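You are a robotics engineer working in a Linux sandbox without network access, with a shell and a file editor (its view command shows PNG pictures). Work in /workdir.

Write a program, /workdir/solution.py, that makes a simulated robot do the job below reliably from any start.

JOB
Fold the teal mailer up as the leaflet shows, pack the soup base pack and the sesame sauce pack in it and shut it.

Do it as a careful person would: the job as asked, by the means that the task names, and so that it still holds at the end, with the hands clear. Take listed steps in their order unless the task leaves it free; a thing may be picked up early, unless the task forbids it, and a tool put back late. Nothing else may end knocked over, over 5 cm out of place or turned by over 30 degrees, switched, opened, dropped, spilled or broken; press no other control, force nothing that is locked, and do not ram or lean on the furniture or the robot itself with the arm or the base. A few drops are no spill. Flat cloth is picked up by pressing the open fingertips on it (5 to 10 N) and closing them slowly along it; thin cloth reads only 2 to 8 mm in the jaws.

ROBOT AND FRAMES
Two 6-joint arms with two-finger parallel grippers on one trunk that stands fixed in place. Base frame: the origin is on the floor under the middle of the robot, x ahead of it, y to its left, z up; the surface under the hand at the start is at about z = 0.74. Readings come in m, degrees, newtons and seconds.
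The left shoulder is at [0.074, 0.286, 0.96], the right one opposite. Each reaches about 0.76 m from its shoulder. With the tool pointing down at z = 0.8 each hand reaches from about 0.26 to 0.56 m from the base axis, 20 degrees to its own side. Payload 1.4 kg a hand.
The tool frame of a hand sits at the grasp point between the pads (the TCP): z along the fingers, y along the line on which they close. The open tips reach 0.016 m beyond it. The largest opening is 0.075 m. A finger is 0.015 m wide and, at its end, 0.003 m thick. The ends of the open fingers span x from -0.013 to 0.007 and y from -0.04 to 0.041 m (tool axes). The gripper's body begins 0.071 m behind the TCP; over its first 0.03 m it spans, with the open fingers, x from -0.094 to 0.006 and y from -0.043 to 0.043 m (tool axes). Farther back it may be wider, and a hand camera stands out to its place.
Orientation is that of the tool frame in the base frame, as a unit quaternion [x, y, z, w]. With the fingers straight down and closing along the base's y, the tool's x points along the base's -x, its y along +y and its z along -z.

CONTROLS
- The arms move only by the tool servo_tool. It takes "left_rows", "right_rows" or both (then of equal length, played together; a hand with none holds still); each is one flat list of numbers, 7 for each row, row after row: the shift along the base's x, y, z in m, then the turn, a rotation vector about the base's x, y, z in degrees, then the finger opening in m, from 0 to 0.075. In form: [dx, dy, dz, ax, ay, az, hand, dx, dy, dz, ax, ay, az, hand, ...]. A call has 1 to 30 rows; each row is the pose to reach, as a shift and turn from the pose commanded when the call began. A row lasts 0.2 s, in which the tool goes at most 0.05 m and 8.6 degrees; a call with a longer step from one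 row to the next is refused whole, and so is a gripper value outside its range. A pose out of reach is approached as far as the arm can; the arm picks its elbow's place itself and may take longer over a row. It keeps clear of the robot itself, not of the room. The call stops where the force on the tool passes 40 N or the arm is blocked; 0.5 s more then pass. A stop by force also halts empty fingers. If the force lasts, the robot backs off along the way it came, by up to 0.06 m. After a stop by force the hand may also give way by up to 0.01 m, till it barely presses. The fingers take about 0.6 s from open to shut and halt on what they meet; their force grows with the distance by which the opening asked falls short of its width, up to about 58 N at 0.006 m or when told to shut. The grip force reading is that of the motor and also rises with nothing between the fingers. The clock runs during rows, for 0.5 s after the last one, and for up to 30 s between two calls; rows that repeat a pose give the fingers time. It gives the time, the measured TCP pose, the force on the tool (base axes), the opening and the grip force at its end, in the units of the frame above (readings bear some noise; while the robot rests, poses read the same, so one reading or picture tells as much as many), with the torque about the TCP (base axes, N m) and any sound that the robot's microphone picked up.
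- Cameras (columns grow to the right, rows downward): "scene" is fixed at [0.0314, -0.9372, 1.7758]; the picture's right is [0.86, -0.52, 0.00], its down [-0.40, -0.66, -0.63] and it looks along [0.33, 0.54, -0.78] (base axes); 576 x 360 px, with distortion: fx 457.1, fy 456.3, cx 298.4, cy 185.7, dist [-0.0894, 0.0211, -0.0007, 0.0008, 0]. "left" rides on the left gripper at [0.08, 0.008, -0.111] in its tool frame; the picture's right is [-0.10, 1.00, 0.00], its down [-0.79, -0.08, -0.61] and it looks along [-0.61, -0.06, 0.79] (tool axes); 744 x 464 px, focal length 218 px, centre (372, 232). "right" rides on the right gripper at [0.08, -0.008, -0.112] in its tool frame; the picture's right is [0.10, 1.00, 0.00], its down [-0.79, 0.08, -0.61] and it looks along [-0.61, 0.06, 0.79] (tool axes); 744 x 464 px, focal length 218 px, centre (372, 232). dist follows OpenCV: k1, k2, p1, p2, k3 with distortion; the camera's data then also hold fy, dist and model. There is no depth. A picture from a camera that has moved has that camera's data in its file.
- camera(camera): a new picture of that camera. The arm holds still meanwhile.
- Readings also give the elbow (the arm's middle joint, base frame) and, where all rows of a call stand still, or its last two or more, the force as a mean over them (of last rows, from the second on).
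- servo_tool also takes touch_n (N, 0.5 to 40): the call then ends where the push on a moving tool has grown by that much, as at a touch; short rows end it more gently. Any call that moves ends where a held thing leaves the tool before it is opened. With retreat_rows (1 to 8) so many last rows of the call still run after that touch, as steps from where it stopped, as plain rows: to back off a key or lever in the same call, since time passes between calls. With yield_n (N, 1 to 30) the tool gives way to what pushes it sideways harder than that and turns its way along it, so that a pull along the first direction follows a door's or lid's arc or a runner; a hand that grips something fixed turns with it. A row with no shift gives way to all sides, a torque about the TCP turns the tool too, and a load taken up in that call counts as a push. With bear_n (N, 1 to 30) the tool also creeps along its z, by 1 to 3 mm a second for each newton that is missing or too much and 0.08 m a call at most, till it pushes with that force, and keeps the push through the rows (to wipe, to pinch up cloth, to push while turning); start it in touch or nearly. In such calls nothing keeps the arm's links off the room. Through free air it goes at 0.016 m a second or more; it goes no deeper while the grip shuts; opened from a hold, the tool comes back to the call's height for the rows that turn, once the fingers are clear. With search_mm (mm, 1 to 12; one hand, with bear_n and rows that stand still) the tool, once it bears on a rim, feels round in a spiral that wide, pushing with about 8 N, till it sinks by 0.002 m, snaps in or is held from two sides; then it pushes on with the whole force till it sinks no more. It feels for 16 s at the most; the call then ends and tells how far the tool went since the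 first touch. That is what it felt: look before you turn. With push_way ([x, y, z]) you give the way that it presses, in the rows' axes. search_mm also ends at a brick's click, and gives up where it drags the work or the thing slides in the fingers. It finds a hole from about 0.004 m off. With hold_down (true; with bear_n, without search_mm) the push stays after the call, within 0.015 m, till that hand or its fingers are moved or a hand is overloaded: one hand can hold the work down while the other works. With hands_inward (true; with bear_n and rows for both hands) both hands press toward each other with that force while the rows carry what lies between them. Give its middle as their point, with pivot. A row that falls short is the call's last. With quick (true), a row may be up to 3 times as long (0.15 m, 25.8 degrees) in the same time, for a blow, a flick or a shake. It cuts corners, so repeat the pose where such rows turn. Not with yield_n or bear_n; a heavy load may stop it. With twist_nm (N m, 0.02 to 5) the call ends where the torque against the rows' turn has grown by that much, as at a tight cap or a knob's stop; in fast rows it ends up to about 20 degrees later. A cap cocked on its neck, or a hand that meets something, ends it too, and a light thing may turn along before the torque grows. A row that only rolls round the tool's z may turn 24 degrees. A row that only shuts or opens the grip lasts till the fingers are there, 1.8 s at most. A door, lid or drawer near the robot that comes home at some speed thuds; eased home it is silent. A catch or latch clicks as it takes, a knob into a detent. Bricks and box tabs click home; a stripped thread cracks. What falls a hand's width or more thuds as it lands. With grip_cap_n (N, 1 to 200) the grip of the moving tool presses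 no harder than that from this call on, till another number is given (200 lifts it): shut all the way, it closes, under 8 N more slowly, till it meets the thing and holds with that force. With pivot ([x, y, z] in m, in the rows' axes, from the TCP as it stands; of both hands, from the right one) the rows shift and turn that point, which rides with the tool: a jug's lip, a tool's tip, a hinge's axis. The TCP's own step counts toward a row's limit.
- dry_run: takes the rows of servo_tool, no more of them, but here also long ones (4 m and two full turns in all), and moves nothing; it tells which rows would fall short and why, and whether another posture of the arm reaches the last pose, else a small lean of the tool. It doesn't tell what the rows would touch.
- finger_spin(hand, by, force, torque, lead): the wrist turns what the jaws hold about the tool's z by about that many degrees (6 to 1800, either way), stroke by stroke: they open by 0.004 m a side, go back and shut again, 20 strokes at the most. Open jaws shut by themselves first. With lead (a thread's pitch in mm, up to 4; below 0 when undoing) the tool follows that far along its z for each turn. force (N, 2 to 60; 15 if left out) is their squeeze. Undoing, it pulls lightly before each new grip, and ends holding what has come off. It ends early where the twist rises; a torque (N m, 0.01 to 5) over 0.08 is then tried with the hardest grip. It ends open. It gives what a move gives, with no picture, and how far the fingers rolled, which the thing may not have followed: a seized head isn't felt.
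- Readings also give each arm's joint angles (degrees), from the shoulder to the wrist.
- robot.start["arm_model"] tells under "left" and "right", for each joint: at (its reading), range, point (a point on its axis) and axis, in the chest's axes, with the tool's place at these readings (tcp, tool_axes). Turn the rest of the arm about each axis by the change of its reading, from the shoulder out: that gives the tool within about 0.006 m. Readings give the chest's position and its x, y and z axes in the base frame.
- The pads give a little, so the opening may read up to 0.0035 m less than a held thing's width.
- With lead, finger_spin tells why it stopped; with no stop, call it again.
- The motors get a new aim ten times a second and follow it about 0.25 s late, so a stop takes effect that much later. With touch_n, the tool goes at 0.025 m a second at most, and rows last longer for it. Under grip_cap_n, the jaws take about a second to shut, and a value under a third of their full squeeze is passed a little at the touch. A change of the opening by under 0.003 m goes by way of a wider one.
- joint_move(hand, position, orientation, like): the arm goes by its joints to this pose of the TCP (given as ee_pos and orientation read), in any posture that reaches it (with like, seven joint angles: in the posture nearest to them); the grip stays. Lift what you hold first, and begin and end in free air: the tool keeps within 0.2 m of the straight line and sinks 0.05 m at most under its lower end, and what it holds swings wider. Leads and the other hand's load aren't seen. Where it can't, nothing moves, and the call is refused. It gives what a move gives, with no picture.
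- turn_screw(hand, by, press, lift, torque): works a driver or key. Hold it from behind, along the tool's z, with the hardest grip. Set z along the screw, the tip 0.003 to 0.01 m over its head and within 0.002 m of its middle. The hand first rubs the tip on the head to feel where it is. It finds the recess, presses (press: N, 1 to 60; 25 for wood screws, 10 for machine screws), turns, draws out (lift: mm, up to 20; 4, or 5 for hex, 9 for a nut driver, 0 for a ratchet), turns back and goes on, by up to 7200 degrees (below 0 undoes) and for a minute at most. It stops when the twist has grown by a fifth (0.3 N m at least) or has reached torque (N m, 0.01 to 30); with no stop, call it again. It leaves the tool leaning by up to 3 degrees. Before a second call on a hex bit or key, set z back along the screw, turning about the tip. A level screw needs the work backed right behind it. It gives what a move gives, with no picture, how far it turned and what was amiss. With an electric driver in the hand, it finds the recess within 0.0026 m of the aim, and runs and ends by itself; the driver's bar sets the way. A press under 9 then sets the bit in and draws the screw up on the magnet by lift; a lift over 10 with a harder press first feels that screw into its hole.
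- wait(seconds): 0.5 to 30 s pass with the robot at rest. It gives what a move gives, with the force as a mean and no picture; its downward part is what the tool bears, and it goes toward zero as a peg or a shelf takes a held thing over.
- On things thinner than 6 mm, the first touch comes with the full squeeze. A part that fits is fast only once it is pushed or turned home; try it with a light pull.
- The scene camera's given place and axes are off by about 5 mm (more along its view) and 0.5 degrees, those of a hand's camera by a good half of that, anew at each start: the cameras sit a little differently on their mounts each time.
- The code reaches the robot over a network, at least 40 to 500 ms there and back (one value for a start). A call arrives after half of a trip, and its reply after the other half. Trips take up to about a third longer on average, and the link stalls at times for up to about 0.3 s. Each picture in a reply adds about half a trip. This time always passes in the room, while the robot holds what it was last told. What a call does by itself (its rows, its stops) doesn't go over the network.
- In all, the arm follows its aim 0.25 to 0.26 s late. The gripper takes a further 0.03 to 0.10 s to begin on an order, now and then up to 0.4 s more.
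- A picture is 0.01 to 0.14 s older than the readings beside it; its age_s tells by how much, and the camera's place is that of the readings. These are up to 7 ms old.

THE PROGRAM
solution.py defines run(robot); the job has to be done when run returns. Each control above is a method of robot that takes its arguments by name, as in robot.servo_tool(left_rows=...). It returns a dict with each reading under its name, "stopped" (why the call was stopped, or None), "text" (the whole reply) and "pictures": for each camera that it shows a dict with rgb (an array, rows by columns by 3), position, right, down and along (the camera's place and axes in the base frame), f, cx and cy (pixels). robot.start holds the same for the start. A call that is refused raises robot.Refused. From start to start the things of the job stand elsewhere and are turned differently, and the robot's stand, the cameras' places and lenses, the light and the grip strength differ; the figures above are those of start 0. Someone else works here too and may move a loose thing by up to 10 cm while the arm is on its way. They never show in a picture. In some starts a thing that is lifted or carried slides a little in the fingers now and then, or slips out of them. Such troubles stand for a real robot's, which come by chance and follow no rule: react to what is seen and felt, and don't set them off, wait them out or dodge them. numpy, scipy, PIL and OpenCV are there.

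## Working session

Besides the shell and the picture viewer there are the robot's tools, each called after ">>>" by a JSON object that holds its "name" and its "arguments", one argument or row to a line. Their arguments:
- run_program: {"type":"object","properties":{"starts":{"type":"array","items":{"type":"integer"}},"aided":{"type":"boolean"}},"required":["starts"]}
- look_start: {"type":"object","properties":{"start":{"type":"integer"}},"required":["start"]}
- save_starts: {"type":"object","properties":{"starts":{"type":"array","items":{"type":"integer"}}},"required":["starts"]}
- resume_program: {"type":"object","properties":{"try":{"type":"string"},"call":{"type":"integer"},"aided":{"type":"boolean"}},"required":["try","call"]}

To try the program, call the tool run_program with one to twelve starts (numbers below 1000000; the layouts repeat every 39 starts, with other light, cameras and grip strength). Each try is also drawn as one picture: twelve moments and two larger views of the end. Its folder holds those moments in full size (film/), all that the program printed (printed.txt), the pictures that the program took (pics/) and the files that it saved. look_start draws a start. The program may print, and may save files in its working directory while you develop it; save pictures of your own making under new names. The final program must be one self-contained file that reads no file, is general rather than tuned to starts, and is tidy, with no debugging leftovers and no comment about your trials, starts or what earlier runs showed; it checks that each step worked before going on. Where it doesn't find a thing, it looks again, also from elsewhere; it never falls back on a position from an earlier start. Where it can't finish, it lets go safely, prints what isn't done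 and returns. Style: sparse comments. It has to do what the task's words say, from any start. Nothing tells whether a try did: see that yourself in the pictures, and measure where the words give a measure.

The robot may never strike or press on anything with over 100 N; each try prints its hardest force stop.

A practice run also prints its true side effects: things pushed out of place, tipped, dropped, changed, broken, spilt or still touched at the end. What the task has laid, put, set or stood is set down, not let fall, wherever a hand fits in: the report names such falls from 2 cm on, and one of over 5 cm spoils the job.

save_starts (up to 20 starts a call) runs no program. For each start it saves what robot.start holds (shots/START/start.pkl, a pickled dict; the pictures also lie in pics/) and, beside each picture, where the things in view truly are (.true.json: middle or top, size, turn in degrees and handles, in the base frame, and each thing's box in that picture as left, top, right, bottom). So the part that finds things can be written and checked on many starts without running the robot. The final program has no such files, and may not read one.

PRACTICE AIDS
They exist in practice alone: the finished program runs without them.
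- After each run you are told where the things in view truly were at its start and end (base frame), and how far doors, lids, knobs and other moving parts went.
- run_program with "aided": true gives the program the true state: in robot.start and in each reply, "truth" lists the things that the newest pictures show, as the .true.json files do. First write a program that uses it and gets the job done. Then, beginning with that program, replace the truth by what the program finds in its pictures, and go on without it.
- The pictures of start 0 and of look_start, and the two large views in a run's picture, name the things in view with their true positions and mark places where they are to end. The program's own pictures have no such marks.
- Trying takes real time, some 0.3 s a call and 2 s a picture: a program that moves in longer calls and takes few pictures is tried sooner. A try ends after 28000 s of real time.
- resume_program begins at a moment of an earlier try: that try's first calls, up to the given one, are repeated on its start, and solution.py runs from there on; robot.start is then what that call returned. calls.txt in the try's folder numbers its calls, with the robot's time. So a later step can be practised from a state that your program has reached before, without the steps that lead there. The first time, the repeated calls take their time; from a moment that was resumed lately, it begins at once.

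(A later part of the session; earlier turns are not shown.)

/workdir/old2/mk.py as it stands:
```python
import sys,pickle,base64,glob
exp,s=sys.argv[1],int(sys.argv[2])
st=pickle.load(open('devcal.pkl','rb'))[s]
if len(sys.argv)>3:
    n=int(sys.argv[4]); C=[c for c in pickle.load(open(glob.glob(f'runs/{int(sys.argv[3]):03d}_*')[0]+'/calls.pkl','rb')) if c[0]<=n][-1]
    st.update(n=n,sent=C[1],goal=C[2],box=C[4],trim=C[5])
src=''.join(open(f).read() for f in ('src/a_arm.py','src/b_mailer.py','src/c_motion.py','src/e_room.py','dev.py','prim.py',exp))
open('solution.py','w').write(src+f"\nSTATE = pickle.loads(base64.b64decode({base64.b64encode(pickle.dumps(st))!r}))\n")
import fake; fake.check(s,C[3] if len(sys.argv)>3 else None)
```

```bash
cd /workdir && cat src/h_folds.py
```

```text
def edgewise(s, tilt, pitch=0.0):
    """Box frame: the jaws close along y, and the hand leans out toward its camera on side s."""
    return rot("x", pitch) @ rot("y", s * tilt) @ facing((0, 0, -1), (s, 0, 0))


def across(s, tilt, pitch=0.0):
    """Box frame: the jaws close along x, the camera is in front, and the hand leans out to side s."""
    return rot("x", pitch) @ rot("y", s * tilt) @ facing((0, 0, -1), (0, -1, 0))


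def on_front(x, fold, height, outside=0.0, tipped=0.0):
    """A point of the front wall, with the floor tipped up about its back crease."""
    return vec(x, WALL_Y, CARD / 2) + rot("x", -tipped) @ (rot("x", -fold) @ (0, -height, -outside) - (0, 2 * WALL_Y, 0))


class Folder(Eyes):
    """The folds. Side s is +1 for the box's right side and the right hand, -1 for the left ones."""

    def __init__(self, robot):
        super().__init__(robot)
        self.locked = set()

    def at(self, tip, R, opening=0.0, finger=0, force=NO_FORCE, torque=NO_FORCE):
        """A pose given in the box frame, by the middle of the fingertips or the tip of one finger (+1 or -1)."""
        B, origin = self.mailer.frame()
        offset = TIP + (0, finger * (opening / 2 + 1.5), 0)
        return Pose(origin + B @ (tip - R @ offset), B @ R, opening, B @ force, B @ torque)

    def front_pad_at(self, point, R, opening, force=NO_FORCE, depth=0.0):
        finger = -np.sign(R[1, 1])
        return self.at(point + R @ (0, 1.5 * finger, depth), R, opening, finger, force)

    def pin(self, hand, x, y, R, force, opening=0.0):
        self.go(hand, self.at((x, y, 22), R, opening))
        self.go(hand, self.eased(hand, self.at((x, y, 5), R, opening, force=(0, 0, -force))), step=9)

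    def pinch(self, hand):
        self.grip(hand, 0, rest=4)
        if not 0.8 < self.opening(hand) < 7:
            raise Failed("the card is not between the fingers")

    def on_wall(self, s, x, tilt, fold, height=28.0, opening=0.0, down=0.0, tipped=0.0):
        return self.at(on_front(s * x, fold, height, 0, tipped), edgewise(s, tilt, 90 - fold - tipped), opening,
                       force=(0, 0, -down))

    def take_front(self, s, x, tilt):
        """Pinches the front wall and sets the floor down. Returns the hand's pose as a function of the wall's fold."""
        hand, pose = HAND[s], partial(self.on_wall, s, x, tilt)
        fold, tipped = np.clip(self.mailer["front"] + 2, 50, 85), self.mailer["floor"]
        self.approach(hand, pose(fold, 85, 40, tipped=tipped))
        self.go(hand, pose(fold, 28, 28, tipped=tipped), step=12)
        self.settle(hand)
        self.pinch(hand)
        if tipped:
            self.go(hand, pose(max(fold, 65), tipped=tipped / 2), pose(max(fold, 70)), step=12)
            self.mailer = self.mailer.rocked(False)
        return pose

    def leave_front(self, s, pose, fold):
        self.go(HAND[s], pose(fold), pose(fold, opening=28), rest=2)
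        self.go(HAND[s], pose(fold, 105, 28))

    def drag(self, z, yaw):
        """Slides the mailer to a place by its front wall. If it tips back when let go, it recoils a little."""
        def slack(s):
            arm = self.arms[HAND[s]]
            body = np.concatenate(arm.parts(self.on_wall(s, -15, 8, 80))[:2])
            return min(arm.slack(arm.aim(self.on_wall(s, -15, 8, 75, 85))), (body[:, 0].min() - SHELF) / 3)

        s, recoil = max(MARK, key=slack), 18j * spin(yaw) * (self.mailer["floor"] > 0)
        pose = self.take_front(s, -15, 8)
        self.mailer = self.mailer.placed(z + recoil, yaw)
        self.go(HAND[s], pose(83), step=15, swing=4)
        self.leave_front(s, pose, 83)

    def raise_front(self):
        """With the back wall pinned, pries the front edge up, pinches it and lays the floor down under it."""
        x, wall, holding = -45, -FRONT_EDGE - WALL_Y, edgewise(1, 15, -14)

        def pry(tipped, push=6.0, lift=2.5, reach=wall, above=0.0, down=0.0):
            R = rot("z", np.interp(tipped, (9, 12), (5, -4))) @ edgewise(
                -1, np.interp(tipped, (3, 9, 25, 44), (-6, 22, 22, 10)), 5 + 0.3 * tipped)
            force = rot("x", -tipped) @ (0, push, min(tipped / 8, 1.2 + tipped / 32, lift) - down)
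            return self.front_pad_at(on_front(x, 0, reach, 0.5, tipped) + (0, 0, above) + 5 * R[:, 0], R, 66, force)

        def under(tipped, reach=wall, force=NO_FORCE):
            R = edgewise(-1, 0, np.interp(tipped, (12, 30), (22, 30)))
            return self.front_pad_at(on_front(x, 0, reach, 1.5, tipped), R, 60, rot("x", -tipped) @ force, 28)

        def held(tipped, slope, down=0.0):
            return self.front_pad_at(on_front(x, slope - tipped, wall, 0, tipped), edgewise(-1, 0, 90 - slope), 0,
                                     rot("x", -tipped) @ (0, 0, -down), 28)

        self.enter({"left": pry(0, 0, reach=72, above=70), "right": self.at((x + 10, 98, 80), holding)})
        self.pin("right", x + 10, 98, holding, 18)
        for _ in range(4 * (self.mailer["back"] < 12)):
            self.go("left", pry(0, 0, reach=70, above=40), pry(0, 0, reach=63, above=6), step=15)
            self.settle("left")
            self.go("left", pry(0, 0, reach=62, down=1.5), pry(0, 2, down=2), pry(0, down=2.5), step=5, rest=1)
            self.go("left", *map(pry, (3, 5, 7, 9, 12, 16, 20, 26, 32, 38, 44)))
            if self.miss("left") @ unit(pry(44, lift=0).force) < 13:
                self.go("left", pry(32, 6, 1.6), pry(24, 4, 0.8), pry(18, 3, 0.3), pry(16, 0, 0), pry(16, 0, 0, 78), step=20)
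                break
            self.go("left", pry(30, 0, 0, 85))
        low = np.clip(self.mailer["back"] - 4, 12, 30)
        self.go("left", under(low, 85), under(low, 60), under(low, force=(0, 3, 0)), step=15)
        self.go("left", *(under(tipped, force=(0, np.interp(tipped, (17, 55), (2.5, 0.3)), 1.3))
                          for tipped in (18, 24, 32, 40, 50, 60) if tipped > low), step=12)
        self.go("left", held(65, 65, -1.3), step=12)
        self.pinch("left")
        self.rise("right", 30)
        self.go("right", self.at((40, 130, 60), holding), self.at((200, 150, 110), holding))
        beyond = [pose for pose in (held(0, fold, 3) for fold in (100, 105, 110)) if self.reaches("left", [pose], 0)]
        self.go("left", held(50, 68), held(34, 74, 2), held(17, 84, 3), held(0, 95, 3), *beyond, step=10)
        self.wait(20)
        self.go("left", held(0, 80), held(0, 65))
        self.grip("left", 40)
        self.go("left", self.on_wall(-1, -x, 0, 65, 85, 40))
        self.mailer = self.mailer.but(dict(front=62, back=28, floor=0))

    def crease_front(self):
        """Bends the front wall far over, so that it stays up."""
        pose = self.take_front(1, -15, 8)
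        self.go("right", *(pose(fold, down=2.5) for fold in (80, 100, 120, 146)), step=10, swing=5)
        self.wait(25)
        self.go("right", pose(120, down=1.5), pose(100, down=0.5))
        self.leave_front(1, pose, 85)
        self.mailer = self.mailer.but(dict(front=80))

    def raise_back(self):
        """With the left side flap pinned, swings the back wall and the lid far over with a finger."""
        holding, pushing = rot("z", 35) @ edgewise(-1, 42), rot("z", 45) @ edgewise(1, 50)
        start = max(self.mailer["back"], 22)

        def behind(fold, off=6.0, push=0.0, out=0.0):
            tip = spot("back", (45, 232, -off), {"back": fold}) + (out, out, 0)
            return self.at(tip, pushing, force=push * rot("x", fold)[:, 2])

        self.enter({"left": self.at((-188, 8, 80), holding, 36), "right": behind(max(start, 55), 28, out=70)})
        self.pin("left", -188, 8, holding, 16, 36)
        self.go("right", behind(start, 28, out=50), behind(start, 28))
        self.go("right", *(behind(fold, push=1.1) for fold in np.linspace(start + 2, 148, 12)), step=20)
        self.wait(25)
        self.go("right", *(behind(fold, push=(fold - 80) / 55) for fold in (130, 115, 100, 85)),
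                behind(78, 20), behind(78, 20, out=70))
        self.rise("left", 60)
        self.mailer = self.mailer.but(dict(back=79, floor=0))

    def prop(self, s, fold, x=55.0, off=7.0):
        """The pose of a finger that reaches in from side s to behind the lid."""
        return self.at(spot("back", (s * x, 232, -off), {"back": fold}), facing((-s, 0.3, -0.35), (0, -1, 0)))

    def prop_lid(self, s):
        """Pushes the lid and the back wall upright. Returns the finger's way out."""
        prop = partial(self.prop, s)
        self.go(HAND[s], prop(100, 200), prop(55, 160, 15), prop(55, off=15))
        self.go(HAND[s], prop(70), prop(80), prop(90), step=15)
        return [prop(75), prop(75, 170), prop(90, 220)]

    def fold_ears(self, s):
        """Starts each ear of one side with a fingertip, then squeezes both far in between the jaws."""
        hand, holder, holding, R, hinge_y = HAND[s], HAND[-s], edgewise(-s, 20), edgewise(s, 42), 54.5

        def rear(fold, push=1.8, z=13.0, out=0.0):
            tip = s * (EAR_X + 35 * cos(fold) + 3 * sin(fold) + out), hinge_y + 9 * cos(fold) - 35 * sin(fold), z
            return self.at(tip, across(s, 56), force=(-s * push * sin(fold), -push * cos(fold), 0))

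        def near(fold, push=1.8, z=17.0, out=0.0):
            tip = s * (EAR_X + 46.6 * cos(fold) - 8 + out), 46.6 * sin(fold) - hinge_y - 3, z
            return self.at(tip, R, np.interp(fold, (0, 65), (46, 20)), -np.sign(R[1, 1]),
                           (-s * push * sin(fold), push * cos(fold), 0))

        def both(fold, push=0.0):
            opening = min(WIDE, 2 * (hinge_y - 32 * sin(fold)) - 3 + 6 * cos(fold))
            return self.at((s * (EAR_X + 32 * cos(fold) + 5), 0, 17), R, opening, force=(-s * push, 0, 0))

        self.enter({holder: self.at((-s * 45, -10, 80), holding, 36), hand: rear(-25, 0, 70, 55)})
        self.pin(holder, -s * 45, -10, holding, 18, 36)
        self.go(hand, rear(-25, 0, out=35), rear(-25, 0), step=15)
        self.go(hand, rear(0, 0), *map(rear, (15, 30, 45, 60, 75)), step=8)
        self.go(hand, rear(55, 1), rear(40, 0), rear(40, 0, 20, 50), near(-15, 0, 37, 50), near(-15, 0, out=30),
                near(-15, 0), step=15)
        self.go(hand, near(0, 0), *map(near, (15, 30, 45, 60, 66)), step=8)
        self.go(hand, near(50, 1), near(30, 0), near(20, 0), near(20, 0, out=30), self.at((s * 150, 0, 17), R, WIDE),
                step=15)
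        self.go(hand, both(20), both(40, 2), both(60, 3), both(80, 3.5), both(100, 3.5), both(120, 3), both(135, 3),
                both(144, 3), step=6)
        self.wait(10)
        self.go(hand, both(120, 1.5), both(90), self.at((s * 150, 0, 17), R, 45), self.at((s * 150, 0, 90), R, 45),
                step=15)
        if self.mailer["back ear" + MARK[-s]] > 45:
            self.go(hand, *self.prop_lid(s))
        self.rise(holder, 100)
        self.mailer = self.mailer.but({"front ear" + MARK[s]: 85, "back ear" + MARK[s]: 85})

    def roll_side(self, s):
        """Lifts the side flap to upright, rolls it over the ears and presses its tab home."""
        hand, holder, y = HAND[s], HAND[-s], -28

        def held(fold, height=28.0, opening=0.0, tipped=0.0, down=0.0):
            if -s in self.locked:
                tip, R = vec(-s * 85, -26, height), across(-s, 0, 20)
            else:
                tip, R = on_front(-35 * s, fold, height), edgewise(-s, 28, 90 - fold)
            tipping, pivot = rot("y", -s * tipped), vec(-s * OUTER_X, 0, 0)
            return self.at(pivot + tipping @ (tip - pivot), tipping @ R, opening, force=(0, 0, -down))

        def finger(x, z, tilt, opening=0.0, force=(0, 0), pitch=12.0):
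            R = across(s, tilt, pitch)
            return self.at((s * x, y, z), R, opening, -s * np.sign(R[0, 1]), (s * force[0], 0, force[1]))

        def lead(wall, rolled, push):
            R, t = folded({"outer+": wall, "top+": rolled / 2, "inner+": rolled / 2})["inner+"]
            (x, _, z), force = R @ (np.interp(wall, (30, 90), (190, 197)), 0, -2) + t, push * R[:, 2]
            up = force[2] if wall + rolled < 180 else np.interp(wall + rolled, (180, 220), (-3, -4.5))
            return finger(x, z, np.interp(rolled, (20, 90, 130, 160), (45, 15, 5, 1)) + (90 - wall) * (rolled > 70),
                          np.interp(rolled, (12, 60, 90, 115, 130, 145, 160), (0, 72, 68, 56, 46, 36, 25)),
                          (min(force[0], 0), up), np.interp(wall, (30, 90), (12, 20)))

        self.heard, curled = "", self.mailer.curl(s) > 75
        astride = lead(np.clip(self.mailer["outer" + MARK[s]], 35, 70), 100, 0)
        self.enter({holder: held(80, 85, 40), hand: backed(astride, 70) if curled else finger(245, 60, 45)})
        self.go(holder, held(80, 28, 30), step=12)
        self.settle(holder)
        self.grip(holder, 0, rest=4)
        if curled:
            self.move({holder: [held(90), held(90, down=12)], hand: [astride]}, step=10)
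            self.go(hand, lead(72, 106, 3), lead(90, 108, 3), step=6)
        else:
            self.move({holder: [held(88, tipped=7, down=1)], hand: [finger(235, 14, 45)]}, step=15)
            self.go(hand, finger(192, 14, 45), step=15)
            self.move({holder: [held(90), held(90, down=12)], hand: [lead(20, 8, 1.2)]}, step=10)
            self.go(hand, *(lead(wall, 12, 1.5) for wall in range(30, 91, 10)), step=12)
            self.go(hand, *(lead(90, rolled, 3.2) for rolled in (25, 40, 55, 70, 80)), step=6)
        self.go(holder, held(93), held(93, opening=30), rest=2)
        self.go(holder, held(93, 110, 30), self.prop(-s, 115, 160))
        way_out = self.prop_lid(-s)
        self.go(hand, *(lead(90, rolled, 3) for rolled in (90, 100, 115, 130, 145, 160)[2 * curled:]), step=6)
        home = self.seat_tab(s, y)
        self.grip(hand, 36 if home else 70, grip_cap_n=200)
        self.rise(hand, 75)
        self.move({holder: way_out, hand: [self.at((s * 170, y, 130), across(s, 20, 20), WIDE)]})
        if not home:
            raise Failed("the tab did not click")
        self.mailer = self.mailer.but({name + MARK[s]: fold for name, fold in ROLLED.items()})
        self.locked.add(s)

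    def seat_tab(self, s, y):
        hand = HAND[s]

        def clamp(tilt, down=0.0, twist=0.0):
            return self.at((s * 85, y, 18), across(s, tilt, 20), force=(0, 0, -down), torque=(0, -s * twist, 0))

        self.go(hand, clamp(1, 2), rest=4, step=3)
        for tilt in (5, 0, 6):
            if self.opening(hand) > 11:
                self.go(hand, clamp(tilt), rest=2, swing=2)
        if not 7 < self.opening(hand) < 11:
            return "click" in self.heard
        self.go(hand, clamp(0, 8), grip_cap_n=20)
        for tilt, twist in ((-3, 0.6), (-6, 0.9), (-9, 1.0), (-12, 1.2), (-15, 1.3), (-18, 1.4)):
            if "click" not in self.heard:
                self.go(hand, clamp(tilt, 10, twist), swing=2)
        self.go(hand, clamp(0))
        return "click" in self.heard

    def hold_box(self, s):
        pose = self.take_front(s, 35, 28)
        self.go(HAND[s], pose(84), pose(84, down=12))
        return pose

    def bend_tuck(self, s=1):
        """Takes the tuck flap loosely between the jaws, from the side, and rolls it over."""
        hand, holding = HAND[s], self.hold_box(-s)

        def fork(fold, opening, out=0.0, twist=0.0, lead=0.0):
            dip, tip = np.interp(fold, (10, 50), (27, 12)), (s * (50 + out), 245 + out / 4, 1.5)
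            R = facing((-s * cos(dip), out / 700, -sin(dip)), rot("x", fold + lead)[:, 2])
            return self.at(spot("tuck", tip, dict(back=88, lid=2, tuck=fold)), R, opening, 0, (0, 8 * twist, 0),
                           (twist, 0, 0))

        start = max(self.mailer["tuck"], 0)
        self.enter({hand: fork(45, 40, 110)})
        self.go(hand, fork(start, 40, 70))
        self.go(hand, fork(start, 40), step=15)
        self.settle(hand)
        self.grip(hand, 3, rest=4)
        self.go(hand, *(fork(fold, np.interp(fold, (0, 60), (3, 7)), 0, 0.2, min(10, fold / 6))
                        for fold in range(15, 121, 15) if fold > start), swing=5)
        self.wait(6)
        self.go(hand, fork(100, 11, twist=0.1), fork(72, 16), fork(72, 24), rest=2)
        self.go(hand, fork(72, 24, 70), fork(72, 24, 130))
        self.leave_front(-s, holding, 84)
        self.mailer = self.mailer.but(dict(tuck=73))

    def bend_wing(self, s):
        """Turns the wing forward in a pinch, then squeezes it toward the lid."""
        hand, holding = HAND[s], self.hold_box(-s)
        sideways = rot("z", s * 4) @ facing((-s * cos(20), 0, -sin(20)), (0, 0, 1))

        def turned(fold, opening=0.0, out=0.0, twist=0.0):
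            R = rot("z", -s * fold) @ edgewise(s, 60)
            tip = spot("wing+", (103, 166, 1.5), {"back": 88, "wing+": fold}) * (s, 1, 1)
            return self.at(tip - out * R[:, 2], R, opening, torque=(0, 0, -s * twist))

        def squeezed(fold, push=0.0, out=0.0):
            x, y, z = spot("wing+", (112, 165, -np.interp(fold, (0, 90), (5, 1))),
                           {"back": np.interp(fold, (60, 120), (88, 90)), "wing+": fold})
            force = -push * vec(s * sin(fold), cos(fold) * np.interp(fold, (90, 140), (1, 0)), 0)
            return self.at((s * (x + out), y, z), sideways, 52 - y + np.interp(fold, (20, 105, 140), (29, 24, 0)),
                           -np.sign(sideways[1, 1]), force)

        start = self.mailer["wing" + MARK[s]]
        if start < 25:
            self.enter({hand: turned(start, 40, 90)})
            self.go(hand, turned(start, 40), step=15)
            self.pinch(hand)
            self.go(hand, *(turned(fold, twist=0.13) for fold in (25, 42, 60, 76)), swing=5)
            self.wait(5)
            self.go(hand, turned(60, twist=0.06), turned(40), turned(40, 24), rest=2)
            self.go(hand, turned(40, 24, 60), turned(10, 24, 100), self.at((s * 180, 20, 150), across(s, 60), 40),
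                    squeezed(20, out=50))
            start = 42
        else:
            self.enter({hand: squeezed(start - 22, out=70)})
        self.go(hand, squeezed(start - 22), step=15)
        self.go(hand, *(squeezed(fold, np.interp(fold, (start - 4, start + 38, 120), (0, 3.7, 5.5)))
                        for fold in np.linspace(start - 7, 122, 7)), step=6)
        self.insist(hand)
        self.go(hand, squeezed(138, 5.5), squeezed(153, 4), step=3)
        self.wait(10)
        self.go(hand, squeezed(130, 1.5), squeezed(100), self.at((s * 85, 26, 118), sideways, 70), step=8, rest=2)
        self.go(hand, self.at((s * 150, 26, 118), sideways, 70))
        self.leave_front(-s, holding, 84)
        self.mailer = self.mailer.but({"wing" + MARK[s]: 91})

    def shut_lid(self, s=1):
        """Forks the corner of lid and tuck flap, which bends the flap in, swings both down and presses them home."""
        hand = HAND[s]

        def fork(fold, inset, opening, pitch, moment=0.0, inward=0.0, above=0.0):
            (lid, t), R = folded(dict(back=91, lid=fold))["lid"], edgewise(s, 22, pitch)
            return self.at(lid @ (s * 3, TUCK_Y - inset, -2) + t + (0, 0, above), R, opening, np.sign(R[1, 1]),
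                           1000 * moment / (TUCK_Y - LID_Y - inset) * lid[:, 2] - inward * lid[:, 1])

        def swing(fold):
            return fork(fold, np.interp(fold, (0, 30), (13, 19)), 30, fold - lag(fold),
                        np.interp(fold - start, (0, 14, 60), (0, 0.19, 0.17)), np.interp(fold, (25, 55), (3.3, 1.3)))

        start, lag = np.clip(self.mailer["lid"], 0, 55), partial(np.interp, xp=(0, 30, 60, 76), fp=(9, 20, 22, 27))
        pitch, lean = start - lag(start), start + 1.6 * (self.mailer["back"] - 91)
        entry = [fork(lean - 5, -46, 46, pitch + 12), fork(lean - 6, -18, 46, pitch + 6)]
        if self.mailer["tuck"] < 50:
            raise Failed("the tuck flap has unfolded")
        self.approach(hand, entry[0])
        # A push along a half-shut lid would slide the box away, so the other hand stands behind it.
        near, behind = (self.at((-s * 60, y, 35), across(-s, 50)) for y in (100, 58))
        if start > 15:
            self.enter({HAND[-s]: near})
            self.go(HAND[-s], behind, step=8)
        self.go(hand, entry[1], step=15)
        self.settle(hand)
        self.go(hand, fork(lean - 7, 5, 46, pitch + 1, inward=2.6), fork(lean - 4, 13, 40, pitch, inward=3.3), step=5)
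        if self.miss(hand)[2] > 7:
            self.go(hand, *entry[::-1], step=12)
            raise Failed("a finger came down on the lid's edge")
        self.go(hand, *map(swing, np.linspace(start, 58, 9)), step=8)
        self.go(hand, *map(swing, (64, 70, 76)), step=4)
        if self.miss(hand)[2] > 13:
            self.go(hand, swing(58), fork(42, 19, 40, 21), fork(38, -46, 40, 21), step=12)
            self.mailer = self.mailer.but(dict(lid=40))
            raise Failed("a flap caught on the rim")
        self.go(hand, fork(77, 19, 33, 35, 0.17), fork(80, 19, 33, 10, 0.17), fork(82, 19, 33, -3, 0.17), swing=4)
        self.go(hand, *(self.eased(hand, fork(91, 19, 33, -3, moment)) for moment in (0.25, 0.6, 1.0)), step=5)
        self.wait(10)
        self.go(hand, fork(90, 19, 33, -3), fork(85, 19, 33, -3, above=90), step=10)
        if start > 15:
            self.go(HAND[-s], near)
        self.mailer = self.mailer.but(dict(back=90, lid=90, tuck=89))


class Rehearsal(Folder):
    """Goes through a fold without moving, to tell where on the table it can be done."""

    def __init__(self, job, fold, ideal):
        vars(self).update(vars(job), goal=dict(job.goal), locked=set(job.locked), mailer=job.mailer.placed(*ideal))
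        self.ideal, self.card, self.poses = ideal, np.concatenate(self.mailer.polygons()), {}
        fold(self)

    def move(self, paths, **_):
        for name, path in paths.items():
            self.poses.setdefault(name, []).extend(path)
            self.goal[name] = path[-1]

    def enter(self, poses, **_):
        self.move({name: [pose] for name, pose in poses.items()})

    def approach(self, name, pose, **_):
        self.go(name, pose)

    def reaches(self, *_):
        return False

    def miss(self, name):
        return np.zeros(3)

    def succeed(self, *_):
        return True

    settle = wait = pinch = seat_tab = succeed

    def margins(self, z, yaw):
        """For each place, the least slack of a joint or, at 3 mm a degree, of the room on the table."""
        turned = spin(yaw - self.ideal[1])[:, None]
        margins = [26 - 2 * np.abs(np.angle(turned, deg=True))]

        def moved(points):
            return raised(z[:, None] + turned * (flatten(points) - self.ideal[0]), points[:, 2])

        def clear(points):
            return Floorplan.read(self.table.clear, flatten(moved(points)) - 0.45 * points[:, 2])

        room = [clear(self.card) - 10, Floorplan.read(self.table.on_table, z[:, None]) - 40]
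        for name, poses in self.poses.items():
            arm, (p, R, _, force, _) = self.arms[name], map(np.array, zip(*poses))
            q = arm.solve(moved(p), raised(turned[..., None] * (R[:, 0] + 1j * R[:, 1]), R[:, 2]).swapaxes(-1, -2))
            margins.append(arm.slack(q + [arm.aim(pose) for pose in poses] - arm.solve(p, R)))
            hands = np.array([np.concatenate(arm.parts(pose)[:5]) for pose in poses])
            hand, low = np.concatenate(hands), hands[hands[..., 2] < 135]
            bearing = np.r_[(p + R @ TIP)[force[:, 2] < -8], hands[(hands[..., 2] < 4) & (force[:, 2:] < -1)]]
            room += [moved(low[ConvexHull(low[:, :2]).vertices])[..., 0] - SHELF - 8,
                     clear(hand[ConvexHull(hand).vertices]) - 10,
                     Floorplan.read(self.table.on_table, flatten(moved(bearing))) - 8]
        return np.concatenate(margins + [part / 3 for part in room], 1).min(1)

    def better_place(self, place):
        """A place to which the mailer should be moved first, or None."""
        x, y, yaw = np.mgrid[-70:71:10, -80:61:10, -18:19:3].reshape(3, -1)
        z, yaw = np.r_[place[0], self.ideal[0] + x + 1j * y], np.r_[place[1], self.ideal[1] + yaw]
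        margins = self.margins(z, yaw)
        best = np.argmax(np.minimum(margins, 9) - np.hypot(np.abs(z - self.ideal[0]) / 25, wrap(yaw - self.ideal[1]) / 8))
        return (z[best], yaw[best]) if margins[0] < min(1, margins[best] - 3) else None
```

```bash
cd /workdir && cat src/i_table.py src/j_job.py; cat mk.py; cat lb; cat ll
```

```text
Grasp = namedtuple("Grasp", "hand flip tilt")


def over(z, height, R, opening=0.0, push=0j, down=0.0):
    return tip_at((z.real, z.imag, height), R, opening, (push.real, push.imag, -down))


def nearer_hand(z):
    return "left" if z.imag > 0 else "right"


def taking(pack, grasp, height, opening=0.0):
    """The pose of a hand that takes the pack across its width and leans along it."""
    yaw = pack.yaw + grasp.flip
    place = pack.place - spin(yaw) * np.interp(grasp.tilt, (-22, -10, 20, 42), (-15, 0, 0, 22))
    return over(place, height, rot("z", yaw) @ rot("y", -grasp.tilt) @ DOWN, opening)


class Mover(Folder):
    """Moves the packs and the flat blank about on the table."""

    PARKED, LOW = -350, 34

    def __init__(self, robot):
        super().__init__(robot)
        self.table, self.packs = None, {}

    def obstacles(self):
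        points = [super().obstacles(), *(dots([raised(corners(pack), PACK_SIZE[2])]) for pack in self.packs.values())]
        if self.table:
            rim = Floorplan.cells()[self.table.clear == Floorplan.CELL][::4]
            points.append(raised(rim, 60))
        return np.concatenate(points)

    def peek(self, z, swing):
        """A view of a table point from well above."""
        hand = nearer_hand(z)
        seat, bearing = flatten(self.arms[hand].seat), self.bearing(hand, z)
        distance, tilt = (np.interp(abs(z - seat), (200, 450, 700), values) for values in ((270, 370, 500), (-12, 0, 25)))
        place = seat + distance * spin(bearing)
        R = rot("z", bearing + swing) @ rot("y", -tilt) @ DOWN
        self.approach(hand, over(complex(max(place.real, 260), place.imag), 200, R, WIDE), rest=1)
        return self.view(hand)

    def find_packs(self):
        """Searches the table for the packs whose place is not known."""
        for shift in (0, -110, 110):
            lost = [name for name in PACK_IS_YELLOW if name not in self.packs]
            if lost:
                views = self.survey(shift)
                self.table = self.table or Floorplan(views, self.mailer)
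            for name in lost:
                pack, whole = find_pack(views, name)
                for swing in (0, 40, -40):
                    if pack and not whole:
                        pack, whole = find_pack([self.peek(pack.place, swing)], name)
                if whole:
                    self.packs[name] = pack
        if len(self.packs) < len(PACK_IS_YELLOW):
            raise Failed("a pack is nowhere to be seen")

    def bearing(self, hand, z):
        return np.angle(z - flatten(self.arms[hand].seat), deg=True)

    def from_packs(self, but=None):
        return Floorplan.distance(Floorplan.cover(corners(pack) for name, pack in self.packs.items() if name != but))

    def fits(self, hand, pose, from_packs):
        """Whether the hand gets down to this pose clear of box, table, robot, clutter and the other pack."""
        arm = self.arms[hand]
        if not self.reaches(hand, [pose, pose._replace(p=pose.p + (0, 0, 85))], 3):
            return False
        if self.locked and arm.clearance(pose._replace(p=pose.p + (0, 0, 15)), dots(self.mailer.polygons())) < 4:
            return False
        body = np.concatenate(arm.parts(pose)[:3])
        tips = pose.p + block((-6, 0, 4), (14, pose.opening / 2 + 7, 12)) @ pose.R.T
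        points = np.r_[body, tips]
        z, height = flatten(points), points[:, 2]
        return (body[:, 2].min() > 6 and z[height < 140].real.min() > 170
                and Floorplan.read(self.table.clear, z - 0.45 * height).min() > 8
                and Floorplan.read(from_packs, z[height < 24]).min() > 0)

    def grasps(self, hand, pack, from_packs, tilts=(8, 0, 20, -10, 30, -22, 42, -34)):
        options = (Grasp(hand, flip, tilt) for tilt in tilts for flip in
                   sorted((0, 180), key=lambda flip: abs(wrap(pack.yaw + flip - self.bearing(hand, pack.place)))))
        return (grasp for grasp in options if self.fits(hand, taking(pack, grasp, 5, WIDE), from_packs))

    def places(self, hand, from_packs):
        """Where the right hand may park a pack, or where the left one may leave it for the right; best first."""
        z, polygons = Floorplan.cells(), [flatten(polygon) for polygon in self.mailer.polygons()]
        margins = [self.table.on_table - 55, self.table.clear - 70, from_packs - 70, z.real - 250]
        for name in {hand, "right"}:
            margins.append(115 - np.abs(np.abs(z - flatten(self.arms[name].seat)) - 385))
        if hand == "right":
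            margins += [Floorplan.distance(Floorplan.cover(polygons)) - 90, self.PARKED - 30 - z.imag]
        else:
            margins.append(Floorplan.distance(Floorplan.cover(polygons[:1])) - 35)
        score = np.minimum(np.min(margins, 0), 25) - 0.05 * np.abs(z - (420 - 450j if hand == "right" else 380))
        for _ in range(6):
            place = z.flat[score.argmax()]
            score[np.abs(z - place) < 25] = -np.inf
            yield from (Pack(place, self.bearing(hand, place) + swing) for swing in (0, 45, -45, 90))

    def pick(self, name, grasp):
        """Looks at the pack from close above, then takes it."""
        hand, expected = grasp.hand, self.packs.pop(name)
        self.approach(hand, taking(expected, grasp, 90, WIDE), rest=1)
        pack, whole = find_pack([self.view(hand)], name)
        if not whole:
            raise Failed(f"the {name} is not where it was")
        if abs(pack.place - expected.place) > 20 or abs(wrap(pack.yaw - expected.yaw, 180)) > 12:
            self.packs[name] = pack
            raise Failed(f"the {name} lies elsewhere")
        pack = pack._replace(yaw=expected.yaw + wrap(pack.yaw - expected.yaw, 180))
        self.go(hand, taking(pack, grasp, 32, WIDE))
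        self.settle(hand)
        self.go(hand, taking(pack, grasp, 5, WIDE), step=10)
        self.grip(hand, 0, rest=5, grip_cap_n=12)
        self.carrying = True
        self.carry(hand, taking(pack, grasp, self.LOW))

    def carry(self, hand, *poses, step=20.0):
        for pose in poses:
            if abs(self.opening(hand) - PACK_SIZE[1]) > 8:
                raise Failed("the pack is not between the fingers")
            self.go(hand, pose, step=step)

    def let_go(self, hand, opening):
        self.carry(hand, self.goal[hand])
        self.carrying = False
        self.grip(hand, opening, grip_cap_n=200)

    def finger(self, hand, z, height, push=0j, down=0.0):
        """The pose of a shut hand that works on the table with its fingertips."""
        bearing = self.bearing(hand, z)
        lean = np.interp(abs(z - flatten(self.arms[hand].seat)), (400, 550, 680), (0, 24, 51))
        roll = np.clip(-90 * SIDE[hand] - np.interp(z.real, (290, 360), (bearing, 0)), -105, 105)
        return over(z, height, rot("z", bearing) @ rot("y", -lean) @ rot("z", roll) @ DOWN, 0.0, push, down)

    def rake(self, name):
        """Draws a pack that no hand can take toward the nearer arm."""
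        pack = self.packs.pop(name)
        hand = nearer_hand(pack.place)
        finger, out = partial(self.finger, hand), spin(self.bearing(hand, pack.place))
        beyond = ((corners(pack) - pack.place) / out).real.max() + 22
        start = next((z for z in pack.place + out * np.arange(beyond, -35, -4)
                      if self.reaches(hand, [finger(z, 3, down=3)], 0) and Floorplan.read(self.table.clear, z) > 25), None)
        if start is None or reach(start) < 500:
            raise Failed(f"no hand can get at the {name}")
        self.approach(hand, finger(start - 80 * out, 70))
        self.go(hand, finger(start, 32))
        self.go(hand, finger(start, 3, down=3), finger(start - 120 * out, 3, -3 * out, 3), step=8)
        self.go(hand, finger(start - 115 * out, 5), finger(start - 115 * out, 80))

    def put_down(self, name, place, grasp):
        hand = grasp.hand
        self.carry(hand, taking(place, grasp, self.LOW))
        self.carry(hand, taking(place, grasp, 5), step=8)
        self.let_go(hand, WIDE)
        self.go(hand, taking(place, grasp, 90, WIDE), rest=2)
        pack, whole = find_pack([self.view(hand)], name)
        self.packs[name] = pack if whole else place

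    def ferry(self, name):
        """Takes the pack one stage toward the free part of the table on the right."""
        from_packs = self.from_packs(name)
        for hand in ("right", "left"):
            for grasp in self.grasps(hand, self.packs[name], from_packs):
                for place in self.places(hand, from_packs):
                    for putting in self.grasps(hand, place, from_packs, [grasp.tilt]):
                        self.pick(name, grasp)
                        return self.put_down(name, place, putting)
        self.rake(name)

    def pack_in(self, name, level):
        def inside(x, y, z, pitch=9.0, opening=0.0):
            return self.at((x, y, z), edgewise(1, grasp.tilt, pitch), opening)

        grasp = next(self.grasps("right", self.packs[name], self.from_packs(name), (8, 0, 20)), None)
        if not grasp:
            return self.ferry(name)
        self.pick(name, grasp)
        self.carry("right", inside(220, -25, self.LOW, 0), inside(160, -20, 80), inside(0, -13, 78))
        self.carry("right", inside(0, 3, 11 + PACK_SIZE[2] * level), step=8)
        self.let_go("right", 62)
        self.go("right", inside(0, -13, 75, opening=62), inside(0, -30, 100, opening=62))

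    def shove(self, track):
        hand = nearer_hand(track.mean())
        finger, ways = partial(self.finger, hand), np.gradient(track) / np.abs(np.gradient(track))
        self.approach(hand, finger(track[0], 35))
        self.go(hand, *(finger(track[0], height) for height in (6, 4, 2)), finger(track[0], 0, down=2), step=8)
        self.go(hand, *(finger(z, 0, 2 * way, 2) for z, way in zip(track[1:], ways[1:])), step=11)
        short = np.clip(-(flatten(self.miss(hand)) / ways[-1]).real, 0, 15)
        self.go(hand, finger(track[-1] + short * ways[-1], 0, 2 * ways[-1], 2), step=8, rest=2)
        self.go(hand, finger(track[-1] - 6 * ways[-1], 1), finger(track[-1] - 6 * ways[-1], 60))


class Job(Mover):
    """The steps in their order, each repeated until the pictures show that it is done."""

    # Good places for the mailer: at first turned so that the arms face its front and back, later its sides.
    SLANTED, SQUARE = (375 - 22j, -134), (405 - 45j, -94)

    def __init__(self, robot):
        super().__init__(robot)
        self.packed, self.undone = [], ""

    def back_off(self):
        """Lets go of what the hands press or pinch, and draws them back."""
        self.carrying = False
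        for name in SIDE:
            try:
                p, R, opening = self.goal[name][:3]
                self.go(name, Pose(p, R, opening), Pose(p, R, min(WIDE, self.opening(name) + 30)), rest=3, grip_cap_n=200)
                self.go(name, backed(self.goal[name], 70))
            except (Failed, self.robot.Refused):
                continue

    def until(self, what, done, action, check=None, tries=5):
        self.undone = what
        for _ in range(tries):
            for part in filter(None, (action, check)) if not done() else ():
                try:
                    part()
                except (Failed, self.robot.Refused) as trouble:
                    print(f"Trying to {what}: {trouble}")
                    self.back_off()
        if not done():
            raise Failed("it did not work in several tries")

    def find_mailer(self):
        self.mailer, share = find_blank(self.survey(self.random.uniform(-60, 60)))
        if share < 0.4:
            raise Failed("no flat blank is in sight")
        self.calibrate()

    def shove_blank(self, place):
        """The first push of a plan that takes the flat blank to a place. Returns whether there is one."""
        start, goal = ((z, spin(yaw)) for z, yaw in (self.mailer.place(), place))
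        for z, e, (shifts, turns, track) in Shoves(self.table, map(corners, self.packs.values())).search(start, goal):
            self.shove(z + e * track)
            self.mailer = self.mailer.placed(z + e * shifts[-1], np.angle(e * turns[-1], deg=True))
            return True
        return False

    def unparked(self):
        return [name for name in PACK_IS_YELLOW if name not in self.packs or self.packs[name].place.imag > self.PARKED]

    def park_pack(self):
        self.find_packs()
        for name in sorted(self.unparked(), key=lambda name: abs(self.packs[name].place + 300j))[:1]:
            self.ferry(name)

    def better_place(self, fold, ideal):
        return Rehearsal(self, fold, ideal).better_place(self.mailer.place())

    def fold(self, what, fold, ideal, done, ranges):
        """One fold of the mailer, which is first moved if the hands cannot do it where it is."""
        def action():
            place = self.better_place(fold, ideal)
            if place and self.mailer["front"] > 45:
                self.drag(*place)
                self.look_all(ranges)
            elif place and self.shove_blank(place):
                return
            fold(self)

        self.until(what, done, action, partial(self.look_all, ranges))

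    def look_all(self, ranges):
        walls = (80, 95) if self.locked else (0, 100)
        self.look(dict(back=walls, front=walls, **ranges))
        self.mailer.update({name + MARK[s]: fold for s in self.locked for name, fold in ROLLED.items()})

    def past(self, angle, *names):
        return lambda: all(self.mailer[name] > angle for name in names)

    def pack(self, name):
        def action():
            self.find_packs()
            self.pack_in(name, len(self.packed))

        def done():
            pack, whole = find_pack(self.views, name, CARD + PACK_SIZE[2] * len(self.packed))
            if whole and abs(pack.place - self.mailer.place()[0]) < 35:
                self.packs[name] = pack
                return True

        self.until(f"put the {name} in", done, action, partial(self.look_all, {}))
        self.packed.append(name)

    def prepare(self):
        self.until("find the mailer", lambda: self.rounds, self.find_mailer, partial(self.look, {}, 1), 3)

    def clear(self):
        self.until("set the packs aside", lambda: not self.unparked(), self.park_pack, tries=16)

    def bring(self):
        arrived = []

        def action():
            place = self.better_place(Folder.raise_front, self.SLANTED)
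            if not place or not self.shove_blank(place):
                arrived.append(place)

        self.look({}, 1)
        self.until("bring the blank between the arms", lambda: arrived, action, partial(self.look, {}, 1), 30)

    def tune(self):
        self.until("calibrate the arms", lambda: self.rounds[1:], self.calibrate, partial(self.look, {}), 3)

    def front(self):
        self.fold("raise the front wall", Folder.raise_front, self.SLANTED, self.past(45, "front"), {})

    def crease(self):
        self.fold("crease the front wall", Folder.crease_front, self.SLANTED, self.past(72, "front"), {})

    def back(self):
        self.fold("raise the back wall", Folder.raise_back, self.SLANTED, self.past(58, "back"), {})

    def ears(self, s):
        ears = dict.fromkeys(("front ear" + MARK[s], "back ear" + MARK[s]), (0, 110))
        self.fold("fold the ears in", partial(Folder.fold_ears, s=s), self.SQUARE, self.past(65, *ears), ears)

    def side(self, s):
        self.fold("roll the side walls over", partial(Folder.roll_side, s=s), self.SQUARE, lambda: s in self.locked,
                  {name + MARK[s]: (0, 100) for name in ("outer", "top", "inner")})

    def tuck(self):
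        self.fold("bend the tuck flap", Folder.bend_tuck, self.SQUARE, self.past(60, "tuck"), dict(tuck=(0, 110)))

    def wing(self, s):
        wing = {"wing" + MARK[s]: (0, 120)}
        self.fold("bend the wings", partial(Folder.bend_wing, s=s), self.SQUARE, self.past(83, *wing), wing)

    def shut(self):
        self.fold("shut the lid", Folder.shut_lid, self.SQUARE, self.past(84, "lid"), dict(lid=(0, 92), tuck=(0, 110)))

    def steps(self):
        return [self.prepare, self.clear, self.bring, self.tune, self.front, self.crease, self.back,
                *(partial(step, s) for step in (self.ears, self.side) for s in MARK),
                *(partial(self.pack, name) for name in PACK_IS_YELLOW), self.tuck,
                *(partial(self.wing, s) for s in MARK), self.shut]


def run(robot):
    job = Job(robot)
    try:
        for step in job.steps():
            step()
    except (Failed, robot.Refused) as trouble:
        job.back_off()
        print(f"Not done: could not {job.undone} ({trouble}); the steps after that are left undone too.")
    else:
        print("The mailer is folded, packed and shut.")
"""mk.py [key=value ...] [from=RUN:CALL] [x=file] | final"""
import sys,glob,pickle,zlib,base64
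src=''.join(open(f).read() for f in sorted(glob.glob('src/*.py')))
if sys.argv[1:]!=['final']:
    opt=dict(a.split('=') for a in sys.argv[1:]); state='{}'
    if 'from' in opt:
        r,n=opt.pop('from').split(':'); d=glob.glob(f'runs/{r}*')[0] if '_' not in r else 'runs/'+r.replace('_','_start')
        S=[s for s in pickle.load(open(d+'/calls.pkl','rb'))['snaps'] if pickle.loads(s)['n']==int(n)][0]
        state=f"pickle.loads(zlib.decompress(base64.b64decode({base64.b64encode(zlib.compress(S))!r})))"; print(d,n)
    extra=open(opt.pop('x')).read() if 'x' in opt else ''
    src+=open('dev.py').read()+extra+f"\nOPT = { {k:int(v) for k,v in opt.items()} }\nSTATE = {state}\n"
open('solution.py','w').write(src); exec(compile(src,'solution.py','exec'),{})
#!/usr/bin/env python3
"""brief logs: lb RUN [starts]"""
import sys,glob,re
r=sys.argv[1]; ds=[f'runs/{int(r):03d}_start{s}' for s in sys.argv[2:]] or sorted(glob.glob(f'runs/{int(r):03d}_*'),key=lambda d:int(d.split('start')[1]))
for d in ds:
    out=[]
    for l in open(d+'/log.txt').read().split('\n'):
        if not l.strip() or 'gauge' in l or 'back_off' in l: continue
        if m:=re.match(r'\s+look(\d+) (\d+) (\S+) (?:err\((\S+)\))?(.*) q ([\d. ]*)(tilt\d+)?',l):
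            e=max(abs(float(x)) for x in m[4].split(',')) if m[4] else 0; q=[float(x) for x in m[6].split()]
            if e>3 or len(q)!=1 or min(q)<0.62 or (m[7] and int(m[7][4:])>3): out.append(f'[L{m[1]} {m[3]} e{m[4]} {m[5].strip()} q{m[6].strip()} {m[7] or ""}]')
            else:
                new=dict(re.findall(r'(\S+)=(\S+)',m[5])); ch=' '.join(f'{k}={v}' for k,v in new.items() if abs(int(v.split('(')[0])-int(old.get(k,'0').split('(')[0]))>12)
                old=new
                if ch: out.append('{'+ch+'}')
        elif m:=re.match(r'(\d+) t\d+ (\w+) ?(\S*)',l):
            if m[2]=='calibrate': old={}
            if m[2]=='put_down': continue
            out.append('.' if m[2]=='shove' else f"{m[1]}:{m[2].split('_')[-1] if m[2] not in ('crease_front','pack_in') else m[2][:6]}{m[3] if m[3] in ('1','-1') else ''}")
        elif 'misfit' in l:
            if float(l.split()[-1])>3: out.append('mis'+l.split()[-1])
        elif 'heard: click' in l and len(l)<32: out.append('*')
        else: out.append('<'+re.sub(r'PRINT Trying to [^:]*: | hand out of reach, approached as far as the arm can|the ','',l.strip())[:100]+'>')
        old=locals().get('old',{})
    print(d[9:],' '.join(out))
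#!/bin/bash
# ll [RUN] [START...]
cd /workdir; r=$(ls runs | tail -1 | cut -c1-3); [ $# -gt 0 ] && { [ $1 != - ] && r=$1; shift; }
if [ $# -gt 0 ]; then ds=$(for s in "$@"; do echo runs/${r}_start$s; done); else ds=$(ls -d runs/${r}_*); fi
for d in $ds; do echo "== $d"; cat $d/log.txt; done
```

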